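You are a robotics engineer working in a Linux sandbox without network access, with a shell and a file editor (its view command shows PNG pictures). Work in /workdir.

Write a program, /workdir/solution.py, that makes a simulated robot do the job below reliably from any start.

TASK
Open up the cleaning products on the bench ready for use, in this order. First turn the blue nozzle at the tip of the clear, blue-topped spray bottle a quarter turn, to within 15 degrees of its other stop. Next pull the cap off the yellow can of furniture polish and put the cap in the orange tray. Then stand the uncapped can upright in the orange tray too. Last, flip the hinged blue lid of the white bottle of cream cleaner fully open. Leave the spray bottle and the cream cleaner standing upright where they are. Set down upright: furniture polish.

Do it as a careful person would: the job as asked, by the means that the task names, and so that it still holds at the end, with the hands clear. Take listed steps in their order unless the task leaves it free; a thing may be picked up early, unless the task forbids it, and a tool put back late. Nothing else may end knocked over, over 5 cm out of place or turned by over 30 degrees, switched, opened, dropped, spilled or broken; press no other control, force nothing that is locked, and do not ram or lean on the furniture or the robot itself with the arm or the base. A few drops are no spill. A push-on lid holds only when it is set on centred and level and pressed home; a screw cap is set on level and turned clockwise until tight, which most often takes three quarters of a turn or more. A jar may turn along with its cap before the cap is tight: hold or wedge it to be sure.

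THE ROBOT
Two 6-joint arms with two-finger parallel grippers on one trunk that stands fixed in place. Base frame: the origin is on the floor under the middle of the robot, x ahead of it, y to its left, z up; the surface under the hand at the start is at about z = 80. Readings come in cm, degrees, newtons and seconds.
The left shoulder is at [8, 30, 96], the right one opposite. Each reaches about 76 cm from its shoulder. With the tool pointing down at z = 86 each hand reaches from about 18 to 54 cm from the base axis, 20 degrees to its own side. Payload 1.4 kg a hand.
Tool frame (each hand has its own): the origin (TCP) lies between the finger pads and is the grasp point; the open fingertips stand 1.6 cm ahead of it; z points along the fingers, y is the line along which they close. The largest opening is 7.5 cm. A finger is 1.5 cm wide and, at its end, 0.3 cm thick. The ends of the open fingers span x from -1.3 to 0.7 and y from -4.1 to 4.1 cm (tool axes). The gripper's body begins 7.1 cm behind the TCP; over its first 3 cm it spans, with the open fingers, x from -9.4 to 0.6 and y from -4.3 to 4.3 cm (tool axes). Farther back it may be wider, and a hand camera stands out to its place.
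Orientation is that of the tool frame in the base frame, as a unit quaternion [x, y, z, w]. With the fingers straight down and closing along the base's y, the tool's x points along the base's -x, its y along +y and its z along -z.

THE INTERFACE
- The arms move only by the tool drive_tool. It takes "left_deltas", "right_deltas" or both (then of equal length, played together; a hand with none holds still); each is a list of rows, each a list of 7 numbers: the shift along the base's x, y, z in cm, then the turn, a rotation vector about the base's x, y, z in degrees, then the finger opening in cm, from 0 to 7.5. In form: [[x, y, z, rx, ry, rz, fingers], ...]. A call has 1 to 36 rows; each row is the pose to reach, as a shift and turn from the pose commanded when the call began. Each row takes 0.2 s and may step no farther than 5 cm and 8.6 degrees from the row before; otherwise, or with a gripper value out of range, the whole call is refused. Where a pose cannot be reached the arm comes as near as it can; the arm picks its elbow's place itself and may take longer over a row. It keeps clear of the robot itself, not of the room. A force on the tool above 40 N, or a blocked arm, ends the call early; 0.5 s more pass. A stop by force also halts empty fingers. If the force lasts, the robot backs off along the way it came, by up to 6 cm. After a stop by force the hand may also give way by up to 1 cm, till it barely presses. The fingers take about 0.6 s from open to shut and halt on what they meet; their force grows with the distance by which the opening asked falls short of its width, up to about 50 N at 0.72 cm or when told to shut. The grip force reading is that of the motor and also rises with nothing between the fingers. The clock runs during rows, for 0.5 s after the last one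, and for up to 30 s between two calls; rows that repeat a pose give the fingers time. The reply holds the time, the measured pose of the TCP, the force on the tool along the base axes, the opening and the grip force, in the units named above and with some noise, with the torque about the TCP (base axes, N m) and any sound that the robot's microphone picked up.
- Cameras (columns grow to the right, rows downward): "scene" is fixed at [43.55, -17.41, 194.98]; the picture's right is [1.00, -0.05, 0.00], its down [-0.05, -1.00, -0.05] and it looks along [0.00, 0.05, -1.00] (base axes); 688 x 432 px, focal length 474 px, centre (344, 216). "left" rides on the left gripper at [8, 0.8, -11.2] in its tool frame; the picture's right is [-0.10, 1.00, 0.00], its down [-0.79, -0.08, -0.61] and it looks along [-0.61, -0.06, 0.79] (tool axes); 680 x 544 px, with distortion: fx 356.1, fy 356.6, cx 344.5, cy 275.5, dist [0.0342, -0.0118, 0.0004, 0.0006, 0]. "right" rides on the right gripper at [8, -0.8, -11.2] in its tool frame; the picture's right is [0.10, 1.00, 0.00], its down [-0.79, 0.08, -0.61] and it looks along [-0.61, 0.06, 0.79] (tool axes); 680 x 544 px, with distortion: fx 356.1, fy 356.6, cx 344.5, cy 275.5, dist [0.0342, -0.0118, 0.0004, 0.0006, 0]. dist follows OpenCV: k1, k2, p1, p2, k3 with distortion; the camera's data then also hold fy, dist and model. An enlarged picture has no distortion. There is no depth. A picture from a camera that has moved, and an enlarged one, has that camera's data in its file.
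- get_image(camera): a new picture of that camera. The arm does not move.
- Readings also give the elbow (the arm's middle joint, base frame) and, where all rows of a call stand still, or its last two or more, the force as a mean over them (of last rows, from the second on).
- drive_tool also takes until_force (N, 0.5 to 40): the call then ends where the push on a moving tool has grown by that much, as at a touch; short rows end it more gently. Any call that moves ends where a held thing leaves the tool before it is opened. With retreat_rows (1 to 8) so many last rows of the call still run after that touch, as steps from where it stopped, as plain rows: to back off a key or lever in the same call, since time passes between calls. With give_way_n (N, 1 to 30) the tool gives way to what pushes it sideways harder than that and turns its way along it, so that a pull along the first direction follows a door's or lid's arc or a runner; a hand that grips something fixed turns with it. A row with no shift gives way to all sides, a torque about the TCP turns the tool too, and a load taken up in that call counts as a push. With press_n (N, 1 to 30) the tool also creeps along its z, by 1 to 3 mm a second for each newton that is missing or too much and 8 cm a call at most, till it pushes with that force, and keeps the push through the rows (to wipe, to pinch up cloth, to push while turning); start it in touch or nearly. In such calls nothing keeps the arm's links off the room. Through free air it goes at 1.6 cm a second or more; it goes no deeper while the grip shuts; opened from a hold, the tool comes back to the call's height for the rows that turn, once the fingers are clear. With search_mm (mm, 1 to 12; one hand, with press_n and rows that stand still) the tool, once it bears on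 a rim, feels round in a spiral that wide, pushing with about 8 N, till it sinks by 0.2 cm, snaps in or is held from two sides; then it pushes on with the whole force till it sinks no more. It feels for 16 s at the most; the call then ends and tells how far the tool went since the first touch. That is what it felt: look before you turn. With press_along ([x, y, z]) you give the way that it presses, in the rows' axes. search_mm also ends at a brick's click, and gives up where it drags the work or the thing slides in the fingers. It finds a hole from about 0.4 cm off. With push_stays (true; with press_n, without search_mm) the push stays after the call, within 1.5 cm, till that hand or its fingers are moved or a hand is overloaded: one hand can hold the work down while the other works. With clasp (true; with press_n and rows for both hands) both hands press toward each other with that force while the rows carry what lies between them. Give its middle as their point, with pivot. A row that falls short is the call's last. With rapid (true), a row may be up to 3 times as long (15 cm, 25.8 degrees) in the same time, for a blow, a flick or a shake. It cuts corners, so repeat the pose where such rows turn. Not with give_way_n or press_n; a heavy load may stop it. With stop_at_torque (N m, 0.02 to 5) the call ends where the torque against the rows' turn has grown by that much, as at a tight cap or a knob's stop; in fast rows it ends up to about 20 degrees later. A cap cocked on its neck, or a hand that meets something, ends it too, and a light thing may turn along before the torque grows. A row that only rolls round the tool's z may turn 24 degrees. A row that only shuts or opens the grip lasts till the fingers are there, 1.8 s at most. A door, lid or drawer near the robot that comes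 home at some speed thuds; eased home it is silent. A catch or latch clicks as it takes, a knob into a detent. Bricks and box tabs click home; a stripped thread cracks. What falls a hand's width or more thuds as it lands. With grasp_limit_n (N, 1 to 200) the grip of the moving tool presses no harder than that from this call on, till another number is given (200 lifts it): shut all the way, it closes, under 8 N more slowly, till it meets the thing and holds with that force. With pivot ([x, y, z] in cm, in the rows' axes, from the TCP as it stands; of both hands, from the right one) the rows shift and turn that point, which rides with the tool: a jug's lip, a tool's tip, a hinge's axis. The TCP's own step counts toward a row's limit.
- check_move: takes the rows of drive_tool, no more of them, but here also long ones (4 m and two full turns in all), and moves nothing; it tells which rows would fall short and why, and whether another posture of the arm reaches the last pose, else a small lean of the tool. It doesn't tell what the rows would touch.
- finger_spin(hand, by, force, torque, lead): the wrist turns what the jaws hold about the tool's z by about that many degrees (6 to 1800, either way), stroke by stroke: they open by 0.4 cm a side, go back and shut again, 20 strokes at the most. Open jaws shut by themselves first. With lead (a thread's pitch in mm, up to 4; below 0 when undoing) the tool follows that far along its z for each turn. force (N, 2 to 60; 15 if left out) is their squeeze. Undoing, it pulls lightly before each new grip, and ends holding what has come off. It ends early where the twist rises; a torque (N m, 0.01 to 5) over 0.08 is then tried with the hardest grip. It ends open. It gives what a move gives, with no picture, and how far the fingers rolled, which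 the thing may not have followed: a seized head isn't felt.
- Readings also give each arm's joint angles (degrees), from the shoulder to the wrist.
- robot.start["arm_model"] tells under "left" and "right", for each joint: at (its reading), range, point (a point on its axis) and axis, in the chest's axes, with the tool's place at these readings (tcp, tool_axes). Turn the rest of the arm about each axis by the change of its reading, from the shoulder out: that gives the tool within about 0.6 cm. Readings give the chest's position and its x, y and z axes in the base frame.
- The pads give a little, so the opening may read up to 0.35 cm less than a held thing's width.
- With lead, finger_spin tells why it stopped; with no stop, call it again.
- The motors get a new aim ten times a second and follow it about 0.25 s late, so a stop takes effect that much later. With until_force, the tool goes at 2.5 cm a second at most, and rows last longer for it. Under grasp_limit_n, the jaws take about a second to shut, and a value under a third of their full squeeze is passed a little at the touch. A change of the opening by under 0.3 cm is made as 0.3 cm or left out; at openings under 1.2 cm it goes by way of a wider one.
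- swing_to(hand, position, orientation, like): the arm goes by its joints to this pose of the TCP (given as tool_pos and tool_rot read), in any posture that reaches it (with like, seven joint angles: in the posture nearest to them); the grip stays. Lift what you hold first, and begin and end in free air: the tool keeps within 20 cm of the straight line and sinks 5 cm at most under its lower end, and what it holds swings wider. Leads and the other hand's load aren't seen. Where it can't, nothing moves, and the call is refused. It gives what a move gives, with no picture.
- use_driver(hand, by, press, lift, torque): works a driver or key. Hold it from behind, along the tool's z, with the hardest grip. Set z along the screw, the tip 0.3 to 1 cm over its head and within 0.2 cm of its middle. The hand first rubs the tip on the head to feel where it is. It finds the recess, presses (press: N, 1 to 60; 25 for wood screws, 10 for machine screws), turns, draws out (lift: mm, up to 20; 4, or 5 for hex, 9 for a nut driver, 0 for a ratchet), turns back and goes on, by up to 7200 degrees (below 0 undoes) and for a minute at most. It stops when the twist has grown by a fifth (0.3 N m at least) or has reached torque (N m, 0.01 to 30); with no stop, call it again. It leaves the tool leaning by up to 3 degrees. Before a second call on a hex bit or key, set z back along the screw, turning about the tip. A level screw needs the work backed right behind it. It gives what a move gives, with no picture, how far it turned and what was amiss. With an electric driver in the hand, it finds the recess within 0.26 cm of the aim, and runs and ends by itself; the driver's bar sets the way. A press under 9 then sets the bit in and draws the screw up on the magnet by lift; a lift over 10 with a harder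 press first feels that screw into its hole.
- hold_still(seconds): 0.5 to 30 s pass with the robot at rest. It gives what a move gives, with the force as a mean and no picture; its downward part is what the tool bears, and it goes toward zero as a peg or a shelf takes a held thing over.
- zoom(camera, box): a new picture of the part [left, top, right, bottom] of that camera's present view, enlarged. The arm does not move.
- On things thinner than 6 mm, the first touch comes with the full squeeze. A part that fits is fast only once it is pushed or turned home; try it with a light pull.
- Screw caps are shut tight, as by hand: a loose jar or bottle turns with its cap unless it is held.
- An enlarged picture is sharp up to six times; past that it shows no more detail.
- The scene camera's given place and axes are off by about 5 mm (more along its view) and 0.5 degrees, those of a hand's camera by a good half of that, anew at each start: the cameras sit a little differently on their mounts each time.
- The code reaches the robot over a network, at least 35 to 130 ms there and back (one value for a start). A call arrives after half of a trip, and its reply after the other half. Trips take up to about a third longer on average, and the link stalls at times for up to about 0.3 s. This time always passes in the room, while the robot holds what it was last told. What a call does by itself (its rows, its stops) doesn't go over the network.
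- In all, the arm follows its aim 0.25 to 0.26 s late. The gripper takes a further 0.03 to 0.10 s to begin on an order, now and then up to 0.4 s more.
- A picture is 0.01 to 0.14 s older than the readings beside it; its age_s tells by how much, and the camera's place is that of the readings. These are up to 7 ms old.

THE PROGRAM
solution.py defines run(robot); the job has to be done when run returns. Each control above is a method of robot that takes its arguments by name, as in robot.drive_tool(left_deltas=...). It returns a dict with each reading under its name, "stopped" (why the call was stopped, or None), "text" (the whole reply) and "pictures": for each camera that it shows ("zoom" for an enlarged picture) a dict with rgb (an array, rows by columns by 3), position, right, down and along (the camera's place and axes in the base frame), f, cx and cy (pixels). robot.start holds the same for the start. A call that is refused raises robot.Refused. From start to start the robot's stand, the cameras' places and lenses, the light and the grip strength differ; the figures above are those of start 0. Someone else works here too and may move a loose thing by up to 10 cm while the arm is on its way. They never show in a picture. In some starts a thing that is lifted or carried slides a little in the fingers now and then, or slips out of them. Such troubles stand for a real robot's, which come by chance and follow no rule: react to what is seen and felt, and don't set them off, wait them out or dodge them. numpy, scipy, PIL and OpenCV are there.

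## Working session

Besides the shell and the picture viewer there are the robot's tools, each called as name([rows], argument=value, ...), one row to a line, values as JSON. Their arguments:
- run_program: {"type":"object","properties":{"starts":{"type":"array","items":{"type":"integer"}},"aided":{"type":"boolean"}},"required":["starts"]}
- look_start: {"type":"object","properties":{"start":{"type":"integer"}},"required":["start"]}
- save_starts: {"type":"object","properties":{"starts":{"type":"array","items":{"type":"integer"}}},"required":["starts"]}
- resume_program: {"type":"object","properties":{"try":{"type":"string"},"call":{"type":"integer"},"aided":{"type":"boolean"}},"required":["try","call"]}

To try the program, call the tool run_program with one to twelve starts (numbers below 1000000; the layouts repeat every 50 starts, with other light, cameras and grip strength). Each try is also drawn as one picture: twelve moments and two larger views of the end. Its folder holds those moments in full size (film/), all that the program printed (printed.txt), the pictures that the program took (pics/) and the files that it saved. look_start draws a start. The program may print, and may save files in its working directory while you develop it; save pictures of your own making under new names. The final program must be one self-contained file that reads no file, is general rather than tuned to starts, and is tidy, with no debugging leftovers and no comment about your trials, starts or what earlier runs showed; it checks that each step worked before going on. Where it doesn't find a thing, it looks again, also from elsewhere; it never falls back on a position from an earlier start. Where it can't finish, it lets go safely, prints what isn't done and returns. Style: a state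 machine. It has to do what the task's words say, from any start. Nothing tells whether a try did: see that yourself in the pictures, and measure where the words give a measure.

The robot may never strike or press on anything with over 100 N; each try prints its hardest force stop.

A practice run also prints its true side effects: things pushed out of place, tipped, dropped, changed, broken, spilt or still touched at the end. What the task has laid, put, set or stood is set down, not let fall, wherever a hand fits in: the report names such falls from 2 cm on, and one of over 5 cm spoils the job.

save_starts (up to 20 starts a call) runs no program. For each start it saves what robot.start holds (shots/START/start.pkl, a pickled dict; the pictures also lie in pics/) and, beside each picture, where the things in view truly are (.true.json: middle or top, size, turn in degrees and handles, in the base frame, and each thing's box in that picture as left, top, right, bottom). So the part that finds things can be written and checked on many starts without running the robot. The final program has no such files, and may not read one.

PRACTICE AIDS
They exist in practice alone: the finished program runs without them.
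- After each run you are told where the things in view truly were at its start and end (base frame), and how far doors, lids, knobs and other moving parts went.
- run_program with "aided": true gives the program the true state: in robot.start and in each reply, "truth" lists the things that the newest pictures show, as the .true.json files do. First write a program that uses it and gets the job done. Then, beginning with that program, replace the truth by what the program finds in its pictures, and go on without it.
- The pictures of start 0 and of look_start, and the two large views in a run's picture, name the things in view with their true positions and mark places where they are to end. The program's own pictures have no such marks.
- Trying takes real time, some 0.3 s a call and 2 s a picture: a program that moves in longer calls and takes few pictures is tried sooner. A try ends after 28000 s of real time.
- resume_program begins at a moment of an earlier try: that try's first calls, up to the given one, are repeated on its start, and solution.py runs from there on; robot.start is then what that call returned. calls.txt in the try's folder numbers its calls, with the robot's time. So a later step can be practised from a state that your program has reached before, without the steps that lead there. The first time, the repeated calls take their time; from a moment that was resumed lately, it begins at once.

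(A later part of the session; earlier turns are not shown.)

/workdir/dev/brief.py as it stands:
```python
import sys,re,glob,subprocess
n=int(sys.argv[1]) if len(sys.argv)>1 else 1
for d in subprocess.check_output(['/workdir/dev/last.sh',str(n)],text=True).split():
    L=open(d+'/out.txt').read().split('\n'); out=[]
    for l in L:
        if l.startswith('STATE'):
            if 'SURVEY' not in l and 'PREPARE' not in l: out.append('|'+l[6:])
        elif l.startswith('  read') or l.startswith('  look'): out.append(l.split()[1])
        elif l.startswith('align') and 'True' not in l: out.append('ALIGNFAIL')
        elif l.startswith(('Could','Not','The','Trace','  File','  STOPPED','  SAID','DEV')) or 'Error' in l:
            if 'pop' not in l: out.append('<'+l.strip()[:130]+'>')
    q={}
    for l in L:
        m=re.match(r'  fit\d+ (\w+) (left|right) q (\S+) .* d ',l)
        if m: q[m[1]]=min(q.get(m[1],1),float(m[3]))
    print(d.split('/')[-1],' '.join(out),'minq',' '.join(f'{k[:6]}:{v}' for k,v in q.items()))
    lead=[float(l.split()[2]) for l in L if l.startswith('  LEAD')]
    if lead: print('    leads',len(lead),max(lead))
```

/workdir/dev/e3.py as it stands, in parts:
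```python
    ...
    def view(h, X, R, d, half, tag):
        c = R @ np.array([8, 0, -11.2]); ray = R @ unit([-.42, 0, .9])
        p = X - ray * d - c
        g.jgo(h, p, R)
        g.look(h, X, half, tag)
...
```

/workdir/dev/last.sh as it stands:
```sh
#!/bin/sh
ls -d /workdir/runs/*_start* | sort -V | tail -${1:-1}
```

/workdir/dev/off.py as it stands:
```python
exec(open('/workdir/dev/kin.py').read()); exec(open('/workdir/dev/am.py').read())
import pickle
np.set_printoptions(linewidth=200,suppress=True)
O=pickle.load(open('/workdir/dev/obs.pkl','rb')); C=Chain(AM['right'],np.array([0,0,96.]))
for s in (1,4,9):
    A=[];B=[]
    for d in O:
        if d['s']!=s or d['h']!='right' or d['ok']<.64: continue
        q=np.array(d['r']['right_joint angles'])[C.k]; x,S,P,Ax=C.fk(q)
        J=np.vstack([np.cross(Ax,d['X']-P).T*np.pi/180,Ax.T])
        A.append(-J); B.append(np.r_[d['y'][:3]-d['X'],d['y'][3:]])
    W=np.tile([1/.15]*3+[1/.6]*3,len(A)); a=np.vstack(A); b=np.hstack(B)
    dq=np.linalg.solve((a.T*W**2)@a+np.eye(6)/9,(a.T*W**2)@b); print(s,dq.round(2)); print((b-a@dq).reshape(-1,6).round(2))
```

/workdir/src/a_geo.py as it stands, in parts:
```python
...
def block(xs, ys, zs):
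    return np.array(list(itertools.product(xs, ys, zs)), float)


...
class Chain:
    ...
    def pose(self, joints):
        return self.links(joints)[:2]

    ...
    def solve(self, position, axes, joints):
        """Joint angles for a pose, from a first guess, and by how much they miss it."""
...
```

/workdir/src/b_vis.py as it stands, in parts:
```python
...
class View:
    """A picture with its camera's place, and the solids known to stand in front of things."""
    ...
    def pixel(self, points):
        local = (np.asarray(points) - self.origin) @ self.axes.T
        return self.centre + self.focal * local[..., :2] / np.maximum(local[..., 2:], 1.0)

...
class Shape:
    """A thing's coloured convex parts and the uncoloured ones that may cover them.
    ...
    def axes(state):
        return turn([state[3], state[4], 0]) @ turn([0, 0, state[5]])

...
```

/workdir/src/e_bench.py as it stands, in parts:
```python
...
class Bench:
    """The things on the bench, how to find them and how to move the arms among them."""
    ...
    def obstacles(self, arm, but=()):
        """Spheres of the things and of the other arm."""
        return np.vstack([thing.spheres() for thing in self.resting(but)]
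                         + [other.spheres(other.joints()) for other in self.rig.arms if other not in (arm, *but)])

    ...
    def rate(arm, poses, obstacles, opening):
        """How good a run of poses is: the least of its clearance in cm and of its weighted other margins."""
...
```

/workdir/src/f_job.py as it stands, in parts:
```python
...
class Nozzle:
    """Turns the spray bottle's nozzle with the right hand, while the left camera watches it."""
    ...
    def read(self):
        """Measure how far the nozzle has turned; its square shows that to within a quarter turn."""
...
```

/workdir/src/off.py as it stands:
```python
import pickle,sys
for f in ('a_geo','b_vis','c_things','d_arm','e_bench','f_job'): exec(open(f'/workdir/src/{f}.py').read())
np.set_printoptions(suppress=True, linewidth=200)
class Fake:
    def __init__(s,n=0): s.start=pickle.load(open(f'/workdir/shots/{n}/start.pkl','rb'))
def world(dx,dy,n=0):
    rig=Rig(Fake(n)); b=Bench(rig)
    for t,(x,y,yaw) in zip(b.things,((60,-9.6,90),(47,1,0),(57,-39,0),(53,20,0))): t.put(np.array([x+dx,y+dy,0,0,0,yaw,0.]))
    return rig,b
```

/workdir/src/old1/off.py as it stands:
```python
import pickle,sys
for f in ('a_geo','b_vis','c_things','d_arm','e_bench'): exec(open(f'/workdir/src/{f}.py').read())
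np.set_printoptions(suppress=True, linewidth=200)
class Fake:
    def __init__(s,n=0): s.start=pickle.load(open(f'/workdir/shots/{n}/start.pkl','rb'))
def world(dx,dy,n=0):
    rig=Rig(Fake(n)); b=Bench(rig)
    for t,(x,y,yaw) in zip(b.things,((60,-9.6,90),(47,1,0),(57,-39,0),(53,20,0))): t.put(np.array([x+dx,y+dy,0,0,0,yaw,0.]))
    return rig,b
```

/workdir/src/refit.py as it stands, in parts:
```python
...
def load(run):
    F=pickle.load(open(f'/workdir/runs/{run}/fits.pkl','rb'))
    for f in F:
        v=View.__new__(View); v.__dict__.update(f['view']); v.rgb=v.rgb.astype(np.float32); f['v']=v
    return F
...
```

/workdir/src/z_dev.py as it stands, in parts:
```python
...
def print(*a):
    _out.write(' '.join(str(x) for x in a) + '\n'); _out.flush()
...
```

```bash
cd /workdir; python3 dev/brief.py 4 | cut -c1-900; for d in $(dev/last.sh 4); do echo == $d; grep -h "  plan \|floor\|plan_land" $d/out.txt | uniq | cut -c1-120 | tr '\n' ';'; echo; done
```

```text
060_start20100 |NOZZLE -0.2(0.0) 35.0(35.4) 71.9(70.4) 79.3(79.1) 80.6(80.6) 81.2(81.3) |UNCAP |STOW_CAP |STOW_CAN |LID 31.0 150.1 minq SPRAY:0.84 CAPPED:0.75 CAP:0.84 OPEN_C:0.59 FLIP_T:0.8
060_start20609 |NOZZLE -0.1(0.0) 44.9(44.9) 87.1(87.0) |UNCAP |STOW_CAP |STOW_CAN <STOPPED stopped in row 8 (right hand): the held thing left the tool; the commanded pose is now the measured one> <Could not stand the can upright in the tray: a move was stopped: stopped in row 8 (right hand): the held thing left the tool; the > |RECOVER |STOW_CAN <Could not stand the can upright in the tray: no hand can take the can there.> |RECOVER |STOW_CAN <Could not stand the can upright in the tray: no hand can take the can there.> |RECOVER |STOW_CAN <Could not stand the can upright in the tray: no hand can take the can there.>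 |RECOVER |STOW_CAN <Could not stand the can upright in the tray: no hand can take the can there.> |RECOVER |STOW_CAN <Could not stand the can upright in the tray: no hand can take the can there.> |RECOVER |STOW_CAN <Could not stand the can upright in the tray: no hand can take
060_start20831 |NOZZLE 0.8(0.0) 23.1(22.9) 42.8(43.2) 73.9(72.7) 83.5(81.3) 84.5(82.9) |UNCAP |STOW_CAP |STOW_CAN |LID 30.6 153.1 minq SPRAY:0.8 CAPPED:0.73 CAP:0.84 OPEN_C:0.53 FLIP_T:0.77
    leads 2 3.22
060_start20914 |NOZZLE -0.1(0.0) 37.0(37.0) 77.3(77.4) 88.1(88.1) |UNCAP |STOW_CAP |STOW_CAN |LID 31.7 150.1 minq SPRAY:0.89 CAPPED:0.65 CAP:0.87 OPEN_C:0.61 FLIP_T:0.81
== /workdir/runs/060_start20100
floor max room 5.2 n>3.45 53;  plan [22 54  8];  plan [22 50 14];  plan [15.  38.  20.9];  plan [22 22 14];  plan_landing (array([48.10106386, 22.10876518, 80.4       ]), np.float64(-55.52628956314678));  plan_landing (array([46.09611687, 15.08981377, 80.4       ]), np.float64(69.3446775677898));
== /workdir/runs/060_start20609
floor max room 4.9 n>3.45 17;  plan [22 50  6];  plan [22 54 10];  plan_landing (array([42.15325333, 29.87914019, 80.4       ]), np.float64(-20.413353324437388));  plan_landing None;
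== /workdir/runs/060_start20831
floor max room 4.8 n>3.45 44;  plan [22 34  2];  plan [22 34 10];  plan [22 34 14];  plan [22.  34.  18.9];  plan [22.  30.  14.9];  plan [22 22 14];  plan_landing (array([52.39620239, 31.32501705, 80.4       ]), np.float64(-10.253851927154606));  plan_landing (array([51.45353948, 24.32471354, 80.4       ]), np.float64(55.88462803126361));
== /workdir/runs/060_start20914
floor max room 5.2 n>3.45 53;  plan [22 50 14];  plan [22 50 10];  plan [15.  30.  18.3];  plan_landing (array([42.29124516, 32.21736169, 80.4       ]), np.float64(-20.38297266195807));  plan_landing (array([43.35014253, 25.2172697 , 80.4       ]), np.float64(75.55127124037104));
```

```bash
cd /workdir/src; cat > t37.py <<'E'
import os; os.environ['OPENBLAS_NUM_THREADS']='1'
exec(open('/workdir/src/off.py').read())
P=np.arange(-10,59,4); print(' '*16,*['%4d'%p for p in P])
for dx,dy in ((0,0),(5,0),(-5,5),(5,5),(5,10)):
    rig,b=world(dx,dy); rig.left.motors=lambda: rig.left.solve(*Bench.PARKED['left'])[0]
    n=Nozzle(b); ob=b.obstacles(n.arm,but=[b.spray])
    for off in ((0.5,0),(1.5,2),(8,2),(8,0)):
        print('%2d %2d %-10s'%(dx,dy,off),*['%4.1f'%max(-1,min(9,b.rate(n.arm,[n.pose(p,22,*off)],ob,3))) for p in P])
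E
python3 t37.py
cat > t38.py <<'E'
exec(open('/workdir/src/off.py').read())
import glob
ims=[]
for d in sys.argv[1:]:
    vd,state=pickle.load(open(f'/workdir/runs/{d}/tray.pkl','rb')); view=View.__new__(View); view.__dict__.update(vd)
    grid = block(np.arange(-11.5, 11.6, 0.25), np.arange(-9.25, 9.3, 0.25), [-4.9]).reshape(93, 75, 3)
    pixels = view.pixel(grid @ Shape.axes(state).T + state[:3]).astype(np.float32) - 0.5
    floor = cv2.remap(view.rgb, pixels[..., 0], pixels[..., 1], cv2.INTER_LINEAR, borderMode=cv2.BORDER_REFLECT)
    green = floor[..., 1]
    pattern = cv2.blur(np.abs(green - cv2.GaussianBlur(green, (0, 0), 2)), (5, 5)) / np.median(floor[..., 0])
    covered = cv2.morphologyEx((pattern > 0.02).astype(np.uint8), cv2.MORPH_OPEN, np.ones((13, 13)), borderType=cv2.BORDER_CONSTANT, borderValue=0)
    g=lambda a: np.dstack([a]*3).clip(0,255).astype(np.uint8)
    ims.append(np.hstack([floor.clip(0,255).astype(np.uint8)[...,::-1],g(pattern*4000),g(covered*255.)]))
cv2.imwrite('/workdir/pics/floor.png',cv2.resize(np.vstack([np.hstack(ims[:2]),np.hstack(ims[2:])]),None,fx=2.4,fy=2.4,interpolation=cv2.INTER_NEAREST))
E
python3 t38.py 060_start20609 060_start20100 060_start20914 060_start20831
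```

```text
                  -10   -6   -2    2    6   10   14   18   22   26   30   34   38   42   46   50   54   58
 0  0 (0.5, 0)    2.4  2.5  2.7  3.0  3.5  4.0  4.6  5.3  6.0  6.7  7.3  8.0  8.6  9.0  9.0  9.0  4.9 -1.0
 0  0 (1.5, 2)    0.6  0.7  1.1  1.6  2.3  3.1  3.9  4.7  5.5  6.4  7.1  7.8  8.4  9.0  9.0  8.3  2.5 -1.0
 0  0 (8, 2)      2.7  3.1  3.6  4.3  5.1  5.9  6.9  7.7  8.6  9.0  9.0  9.0  9.0  9.0  9.0  9.0  2.5 -1.0
 0  0 (8, 0)      4.3  4.9  5.3  5.8  6.5  7.2  8.0  8.8  9.0  9.0  9.0  9.0  9.0  9.0  9.0  9.0  4.8 -1.0
 5  0 (0.5, 0)    2.4  2.5  2.7  3.0  3.5  4.0  4.6  5.3  6.0  6.7  7.3  8.0  8.6  8.0  2.3 -1.0 -1.0 -1.0
 5  0 (1.5, 2)    0.6  0.7  1.1  1.6  2.3  3.1  3.9  4.7  5.5  6.4  7.1  7.8  8.4  7.1 -1.0 -1.0 -1.0 -1.0
 5  0 (8, 2)      2.7  3.1  3.6  4.3  5.1  5.9  6.9  7.7  8.6  9.0  9.0  9.0  9.0  9.0  5.8 -1.0 -1.0 -1.0
 5  0 (8, 0)      4.6  4.9  5.3  5.8  6.5  7.2  8.0  8.8  9.0  9.0  9.0  9.0  9.0  9.0  7.4 -1.0 -1.0 -1.0
-5  5 (0.5, 0)    2.4  2.5  2.7  3.0  3.5  4.0  4.6  5.3  6.0  6.7  7.3  8.0  8.6  9.0  9.0  9.0  9.0  5.8
-5  5 (1.5, 2)    0.6  0.7  1.1  1.6  2.3  3.1  3.9  4.7  5.5  6.4  7.1  7.8  8.4  9.0  9.0  9.0  8.1  2.4
-5  5 (8, 2)      2.7  3.1  3.6  4.3  5.1  5.9  6.9  7.7  8.6  9.0  9.0  9.0  9.0  9.0  9.0  9.0  7.8 -1.0
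-5  5 (8, 0)      3.7  4.9  5.3  5.8  6.5  7.2  8.0  8.8  9.0  9.0  9.0  9.0  9.0  9.0  9.0  9.0  8.4  3.6
 5  5 (0.5, 0)    2.4  2.5  2.7  3.0  3.5  4.0  4.6  5.3  6.0  6.7  7.3  8.0  7.4  1.4 -1.0 -1.0 -1.0 -1.0
 5  5 (1.5, 2)    0.6  0.7  1.1  1.6  2.3  3.1  3.9  4.7  5.5  6.4  7.1  7.8  6.2 -1.0 -1.0 -1.0 -1.0 -1.0
 5  5 (8, 2)      2.7  3.1  3.6  4.3  5.1  5.9  6.9  7.7  8.6  9.0  9.0  9.0  9.0  7.0 -1.0 -1.0 -1.0 -1.0
 5  5 (8, 0)      4.6  4.9  5.3  5.8  6.5  7.2  8.0  8.8  9.0  9.0  9.0  9.0  9.0  8.9  1.7 -1.0 -1.0 -1.0
 5 10 (0.5, 0)    2.4  2.5  2.7  3.0  3.5  4.0  4.6  5.3  6.0  6.7  7.3  5.0 -1.0 -1.0 -1.0 -1.0 -1.0 -1.0
 5 10 (1.5, 2)    0.6  0.7  1.1  1.6  2.3  3.1  3.9  4.7  5.5  6.4  7.1  2.9 -1.0 -1.0 -1.0 -1.0 -1.0 -1.0
 5 10 (8, 2)      2.7  3.1  3.6  4.3  5.1  5.9  6.9  7.7  8.6  9.0  9.0  9.0  6.5 -1.0 -1.0 -1.0 -1.0 -1.0
 5 10 (8, 0)      4.6  4.9  5.3  5.8  6.5  7.2  8.0  8.8  9.0  9.0  9.0  9.0  9.0  2.4 -1.0 -1.0 -1.0 -1.0
```

View /workdir/pics/floor.png

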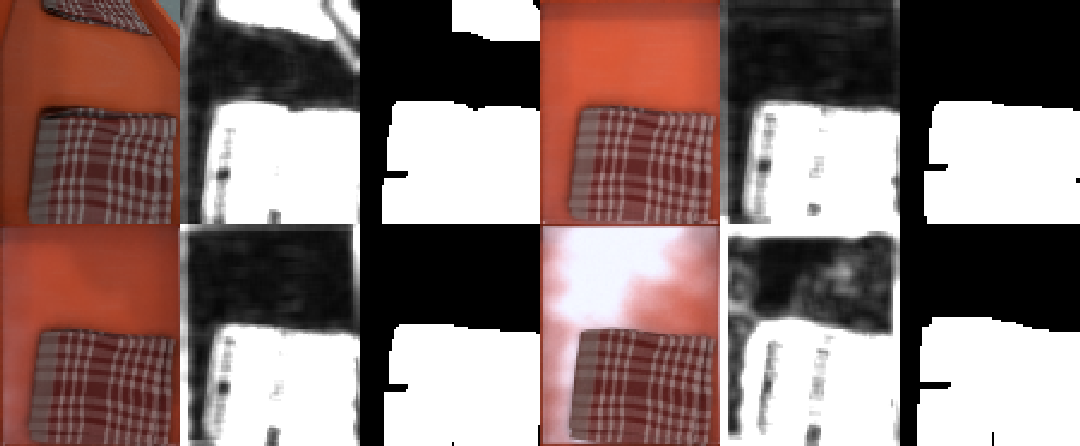

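```bash
cd /workdir/src; wc -l *.py; cat e_bench.py
```

```text
   167 a_geo.py
   224 b_vis.py
   105 c_things.py
   261 d_arm.py
    34 e1.py
    21 e10.py
     9 e11.py
    17 e12.py
     6 e13.py
   120 e14.py
    34 e15.py
    19 e16.py
    58 e17.py
     5 e18.py
   107 e19.py
     2 e2.py
    19 e20.py
    44 e21.py
    27 e22.py
    70 e23.py
   124 e3.py
    85 e4.py
   149 e5.py
    66 e6.py
     5 e7.py
   147 e8.py
     7 e9.py
   260 e_bench.py
     4 ed.py
   486 f_job.py
   429 f_job_before_rock.py
   272 f_job_dbg.py
   446 f_job_flick.py
   155 g_main.py
     9 off.py
    16 refit.py
    12 t1.py
    33 t10.py
    21 t11.py
    15 t12.py
    10 t13.py
    14 t14.py
    19 t15.py
    15 t16.py
    25 t17.py
     6 t18.py
    21 t19.py
    10 t2.py
    19 t20.py
    12 t21.py
     9 t22.py
    16 t23.py
    41 t24.py
     6 t25.py
    26 t26.py
    13 t27.py
    16 t28.py
    18 t29.py
    33 t3.py
    13 t30.py
     9 t31.py
    12 t32.py
     9 t33.py
    12 t34.py
    19 t35.py
     9 t36.py
     8 t37.py
    14 t38.py
    25 t4.py
    18 t5.py
    29 t6.py
     8 t7.py
    21 t8.py
    13 t9.py
    11 x0.py
    32 x1.py
    23 x2.py
     8 x3.py
    37 x4.py
     4 x5.py
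    26 x6.py
   110 z_dev.py
    50 z_fault.py
    31 z_lid1.py
    54 z_lid2.py
    32 z_lid3.py
    52 z_lid4.py
    57 z_lid5.py
     3 z_lid6.py
     7 z_more.py
    30 z_noz1.py
     6 z_pull.py
  5211 total

# ---------------------------------------------------------------- finding things and ways among them

class Bench:
    """The things on the bench, how to find them and how to move the arms among them."""
    PARKED = {'left': ([28, 48, 108], tool(40, 25)), 'right': ([31, -42, 108], tool(-25, 25))}
    LOOKOUTS = {'left': ([26, 24, 112], tool(-8, 54)), 'right': ([26, -24, 112], tool(8, 54))}
    CONVINCING = 0.6      # the share of an outline that has to fit where a thing is not known to be

    def __init__(self, rig):
        self.rig = rig
        self.spray = Thing('spray bottle', SPRAY, SPRAY_BULK, (1, 30), [standing(26.4, range(0, 360, 10))], yaw=10)
        self.can = Thing('can', CAPPED_CAN, np.vstack([CAN_BULK, CAP_BULK]), (2, 140), [standing(19)], weight=2.7)
        self.cream = Thing('cream cleaner', FLIP_TOP, CREAM_BULK, (3, 50), [standing(21, range(-60, 61, 10))], yaw=10)
        self.tray = Thing('tray', TRAY, TRAY_BULK, (120, 900), [standing(5.3, range(-75, 91, 15))], yaw=12)
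        self.cap = Thing('cap', CAP, CAP_BULK, (6, 60), wobble=5,
                         stances=[standing(2.6), leaning(CAN_RADIUS, 90, range(0, 180, 15)), tumbled(7), tumbled(19.5)])
        self.things = [self.spray, self.can, self.cream, self.tray]
        self.loose = []       # things that may stand or lie anywhere
        self.floor = None     # spots in the tray, in its own frame, with the bare room around each

    def part_can(self):
        """From now on the can and its cap are two things."""
        can, cap = self.can, self.cap
        can.shape, can.bulk = OPEN_CAN, CAN_BULK
        can.stances += [leaning(CAN_RADIUS, 90, range(0, 360, 10))]
        cap.state, cap.lost = can.state.copy(), False
        self.things.append(cap)
        self.loose = [can, cap]

    def crowns(self, cap, can):
        """Whether a cap in the one state sits on a can in the other."""
        return stands(can) and np.linalg.norm((cap - can)[:3] / [2.5, 2.5, 6]) < 1

    def capped(self):
        """Whether the cap is on the can, be it still or again."""
        return not self.loose or self.cap in self.resting() and self.crowns(self.cap.state, self.can.state)

    def resting(self, but=()):
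        """The things that have been seen and are in neither hand."""
        carried = [arm.held for arm in self.rig.arms]
        return [thing for thing in self.things if thing.state is not None and thing not in (*but, *carried)]

    def screened(self, view, thing):
        """The view, told of what may hide part of a loose thing."""
        if thing in self.loose:
            others = [other.shape.points(other.state) for other in self.loose if other is not thing and not other.lost]
            view.screens = view.screens + others + [wall @ self.tray.axes.T + self.tray.place for wall in TRAY_WALLS]
        return view

    def leads(self, thing, whole):
        """Lists of guesses at a thing's state, one for each likely patch of its colour and way of resting."""
        shape, options = thing.shape, []
        for patch, stances in itertools.product(patches(whole.tint(shape.colour)[1], 12), thing.stances):
            guesses = thing.guesses(stances, whole, patch.mean(0))
            middle = shape.points(guesses[0]).mean(0)
            near = min(np.linalg.norm(middle - arm.chain.points[1]) for arm in self.rig.arms) < 86
            near &= thing.state is None or np.linalg.norm((middle - thing.place)[:2]) < 40
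            area = len(patch) / whole.scale(middle) ** 2
            if near and whole.depth(middle) > 10 and thing.patch[0] < area < thing.patch[1]:
                options.append((shape.search(whole, guesses, 5)[0][0], guesses))
        return [guesses for _, guesses in sorted(options, key=lambda option: -option[0])[:4 * len(thing.stances)]]

    def plausible(self, thing, state, view, doubt):
        """Whether the thing can be in this state, given the picture and the other things."""
        others = [other for other in self.things if other is not thing and other.state is not None and not other.lost]
        if thing is self.cap:
            if view.sample('yellow', ring(1.7, 0) @ view.axes + state[:3]).mean() < 0.5:
                return False
            others = [other for other in others if other is not self.can or not self.crowns(state, other.state)]
        return view.shows(thing.shape.points(state)) > 0.55 and all(
            gap(thing.spheres(state), other.spheres()) > -1.5 - doubt / 2 for other in others)

    def examine(self, thing, guesses, whole, zoom, doubt):
        """How well the thing fits near these guesses in an enlarged picture, and its state there."""
        shape, lean = thing.shape, doubt + (8 if thing is self.cap or not stands(guesses[0]) else 0)
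        likely = guesses + [state for _, state, _ in shape.search(whole, guesses, 6)[:6]]
        view = self.screened(zoom(whole.box(np.vstack([shape.points(state) for state in likely]), 2)), thing)
        for state, quality, _ in shape.fit(view, guesses, 6, [6, 6, max(doubt, 1.5), lean, lean, thing.yaw, 0.01]):
            if self.plausible(thing, state, view, doubt):
                return quality, state
        return 0.0, None

    def spot(self, thing, whole, zoom, doubt):
        """The thing's state as a camera shows it, or None; doubt is that about the camera's aim."""
        best = 0.0, None
        if thing.state is not None and whole.shows(thing.shape.points(thing.state)) > 0.5:
            best = self.examine(thing, [thing.state], whole, zoom, doubt)
        for guesses in self.leads(thing, whole) if best[0] < self.CONVINCING + 0.1 * thing.lost else []:
            best = max(best, self.examine(thing, guesses, whole, zoom, doubt), key=lambda fit: fit[0])
            if best[0] > self.CONVINCING + 0.1:
                break
        return best[1] if best[0] > self.CONVINCING else None

    def note(self, thing, state, doubt):
        thing.state, thing.anchor, thing.lost = state, None, False
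        if thing not in self.loose or thing is self.can and thing.stands and not self.in_tray(thing):
            thing.put(state, doubt)
        else:
            state[2] += max(0, BENCH - thing.shape.points(state)[:, 2].min())

    def scan(self, things, arm=None):
        """Look for things from above, or with an arm's camera; returns those that do not show."""
        zoom, doubt = (arm.zoom, 2.5) if arm else (self.rig.overhead, 0.3)
        whole, unseen = zoom(), []
        for thing in things:
            state = self.spot(thing, whole, zoom, doubt)
            if state is None:
                unseen.append(thing)
                continue
            self.note(thing, state, doubt)
            if thing is self.tray and self.floor is None:
                self.map_tray(zoom(whole.box(TRAY.points(state), 1)), state)
        return unseen

    def seek(self, things):
        """Look for things once more from above, then with each hand's camera."""
        things = things and self.scan(things)
        for arm in self.rig.arms:
            if things:
                self.travel(arm, arm.solve(*self.LOOKOUTS[arm.side])[0])
                things = self.scan(things, arm)
                self.park(arm)

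    def confirm(self):
        """Make sure from above, as far as the arms let it be seen, that nobody has moved anything."""
        whole, shifted = self.rig.overhead(), []
        for thing in self.resting(but=[self.can] if self.in_tray(self.can) else []):
            leeway = 1 + 2 * (thing.anchor[6] if thing.anchor else 1)
            match, state, _ = thing.shape.search(whole, [thing.state], 5)[0]
            if match < 0.3 or np.linalg.norm((state - thing.state)[:2]) > leeway:
                state = self.spot(thing, whole, self.rig.overhead, 0.3)
            if state is not None and np.linalg.norm((state - thing.state)[:2]) > leeway:
                self.note(thing, state, 0.3)
                shifted.append(thing.name)
        if shifted:
            raise Trouble(f'the {" and the ".join(shifted)} moved')

    def map_tray(self, view, state):
        """Find the bare part of the tray's floor; what lies in the tray shows by its pattern."""
        grid = block(np.arange(-11.5, 11.6, 0.25), np.arange(-9.25, 9.3, 0.25), [-4.9]).reshape(93, 75, 3)
        pixels = view.pixel(grid @ Shape.axes(state).T + state[:3]).astype(np.float32) - 0.5
        floor = cv2.remap(view.rgb, pixels[..., 0], pixels[..., 1], cv2.INTER_LINEAR, borderMode=cv2.BORDER_REFLECT)
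        green = floor[..., 1]
        pattern = cv2.blur(np.abs(green - cv2.GaussianBlur(green, (0, 0), 2)), (5, 5)) / np.median(floor[..., 0])
        covered = cv2.morphologyEx((pattern > 0.02).astype(np.uint8), cv2.MORPH_OPEN, np.ones((13, 13)),
                                   borderType=cv2.BORDER_CONSTANT, borderValue=0)
        bare = np.ones(green.shape, np.uint8)
        for patch in patches(covered, 300):
            cv2.fillConvexPoly(bare, cv2.convexHull(patch.astype(np.int32)), 0)
        room = cv2.distanceTransform(np.pad(bare, 1), cv2.DIST_L2, 5)[1:-1, 1:-1] / 4
        self.floor = np.c_[grid[2::4, 1::4].reshape(-1, 3), room[2::4, 1::4].ravel()]

    def tray_spots(self):
        return moved(self.floor, self.tray.place, self.tray.axes)

    def bench_spots(self):
        """Spots of the bench between the things that stand on it, in the same form as those of the tray."""
        corners = np.array([thing.place for thing in (self.spray, self.cream, self.tray) if thing.state is not None])
        middles = np.vstack([np.linspace(a, b, 15) for a, b in itertools.product(corners, corners)])
        spots = np.unique(np.round(np.vstack([middles - [x, 0, 0] for x in (0, 4, 8)]) / 2) * 2, axis=0)
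        spots = spots[(np.abs((spots - self.tray.place) @ self.tray.axes)[:, :2] > [13.5, 11.3]).any(1)]
        return np.c_[spots[:, :2], np.full((len(spots), 2), [BENCH, np.inf])]

    def in_tray(self, thing):
        if thing not in self.loose or thing not in self.resting() or thing.lost:
            return False
        offset = (thing.spheres()[:, :3].mean(0) - self.tray.place) @ self.tray.axes
        return abs(offset[0]) < 11 and abs(offset[1]) < 9

    def sight(self, arm, thing, slack=3.0, twist=4.0, angles=None):
        """Measure a thing with an arm's camera.

        It is expected within about slack cm and twist degrees of its state, or farther off while the
        arm is not yet calibrated; angles are guesses at its moving part's angle, if that is unknown.
        """
        slack += 1.5 * (not arm.sightings)
        expected = thing.state * [1, 1, 1, 0, 0, 1, 1] if thing.anchor else thing.state
        sightline, twist = thing.place - arm.camera().origin, twist * thing.wobble
        stretches = (0, -0.08, 0.08, -0.16, 0.16)[:1 + 2 * int(slack / 2)]
        tries = itertools.product(stretches, (0, -1.5, 1.5) if twist > 2 else [0], angles or [expected[6]])
        guesses = [np.r_[expected[:6] + np.r_[sightline * stretch, unit(sightline) * twist * roll], angle]
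                   for stretch, roll, angle in tries]
        view = arm.look(np.vstack([thing.shape.points(guess) for guess in guesses[:len(angles or [0])]]), 1 + slack)
        view = self.screened(view, thing)
        spread = [slack, slack, slack, twist, twist, *((6, 60) if angles else (max(twist, 2.5), 0.01))]
        state, quality, covariance = thing.shape.fit(view, guesses, 1.5 + slack, spread, expected)[0]
        thing.lost = quality < thing.shape.enough or np.linalg.norm(state[:3] - thing.place) > 1 + 1.4 * slack
        if thing.lost:
            raise Trouble(f'the {thing.name} is not where it was')
        yaw = state[5] if angles else expected[5]
        if thing is not self.spray:
            state[5], covariance[5, 5] = expected[5], 90 ** 2
        thing.state = arm.calibrate(thing, state, covariance) if thing.anchor else state
        if thing is not self.spray:
            thing.state[5] = yaw

    def resight(self, arm, thing, angles=None):
        """Measure again what this arm has just seen."""
        self.sight(arm, thing, 0.5, 1.2, angles)

    def obstacles(self, arm, but=()):
        """Spheres of the things and of the other arm."""
        return np.vstack([thing.spheres() for thing in self.resting(but)]
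                         + [other.spheres(other.joints()) for other in self.rig.arms if other not in (arm, *but)])

    @staticmethod
    def rate(arm, poses, obstacles, opening):
        """How good a run of poses is: the least of its clearance in cm and of its weighted other margins."""
        worst, joints = np.inf, None
        for pose in poses:
            joints, margin = arm.solve(*pose, joints)
            if margin < 3:
                return -np.inf
            spheres = arm.spheres(joints, opening)
            worst = min(worst, margin / 3, gap(spheres, obstacles), 4 * ((spheres[:, 2] - spheres[:, 3]).min() - BENCH))
        return worst

    @staticmethod
    def clearance(spheres, obstacles):
        return min(gap(spheres, obstacles), (spheres[:, 2] - spheres[:, 3]).min() - BENCH)

    def travel(self, arm, goal, wanted=3.5):
        """Go to these joint angles by the shortest of some ways that keeps clear of everything."""
        if np.abs(goal - arm.joints()).max() < 2:
            return
        self.confirm()
        start, obstacles = arm.joints(), self.obstacles(arm)

        def room(joints):
            return self.clearance(arm.spheres(joints), obstacles)

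        def detours(joints):
            position, axes = arm.chain.pose(joints)
            inward = unit((arm.chain.points[1] - position) * [1, 1, 0])
            shifts = [UP * up - unit(axes[:, 2] * [1, 1, 0]) * back + inward * draw for up, back, draw in
                      ((6, 0, 0), (0, 6, 0), (7, 7, 0), (15, 4, 4), (4, 4, 12), (15, 4, 14), (25, 0, 15))]
            solved = [arm.solve(position + shift, axes, joints) for shift in shifts]
            return [joints] + [via for via, margin in solved if margin > 2]

        def length(route):
            return sum(np.abs(b - a).max() for a, b in zip(route, route[1:]))

        ends = room(start), room(goal)
        routes = [(start, a, b, goal) for a, b in itertools.product(detours(start), detours(goal))]
        for distance in (wanted, 1.0):
            for route in sorted(routes, key=length):
                path = np.vstack([np.linspace(a, b, 1 + int(np.ceil(np.abs(b - a).max() / 3)))[1:]
                                  for a, b in zip(route, route[1:])])
                steps = np.arange(len(path))
                need = np.minimum(distance, np.minimum(ends[0] + 0.15 * steps, ends[1] + 0.15 * steps[::-1]) - 0.3)
                if all(room(joints) >= least for joints, least in zip(path, need)):
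                    self.rig.drive({arm: arm.lead(path)})
                    self.confirm()
                    return
        raise Trouble(f'no clear way for the {arm.side} arm')

    def park(self, arm):
        self.travel(arm, arm.solve(*self.PARKED[arm.side])[0])
```

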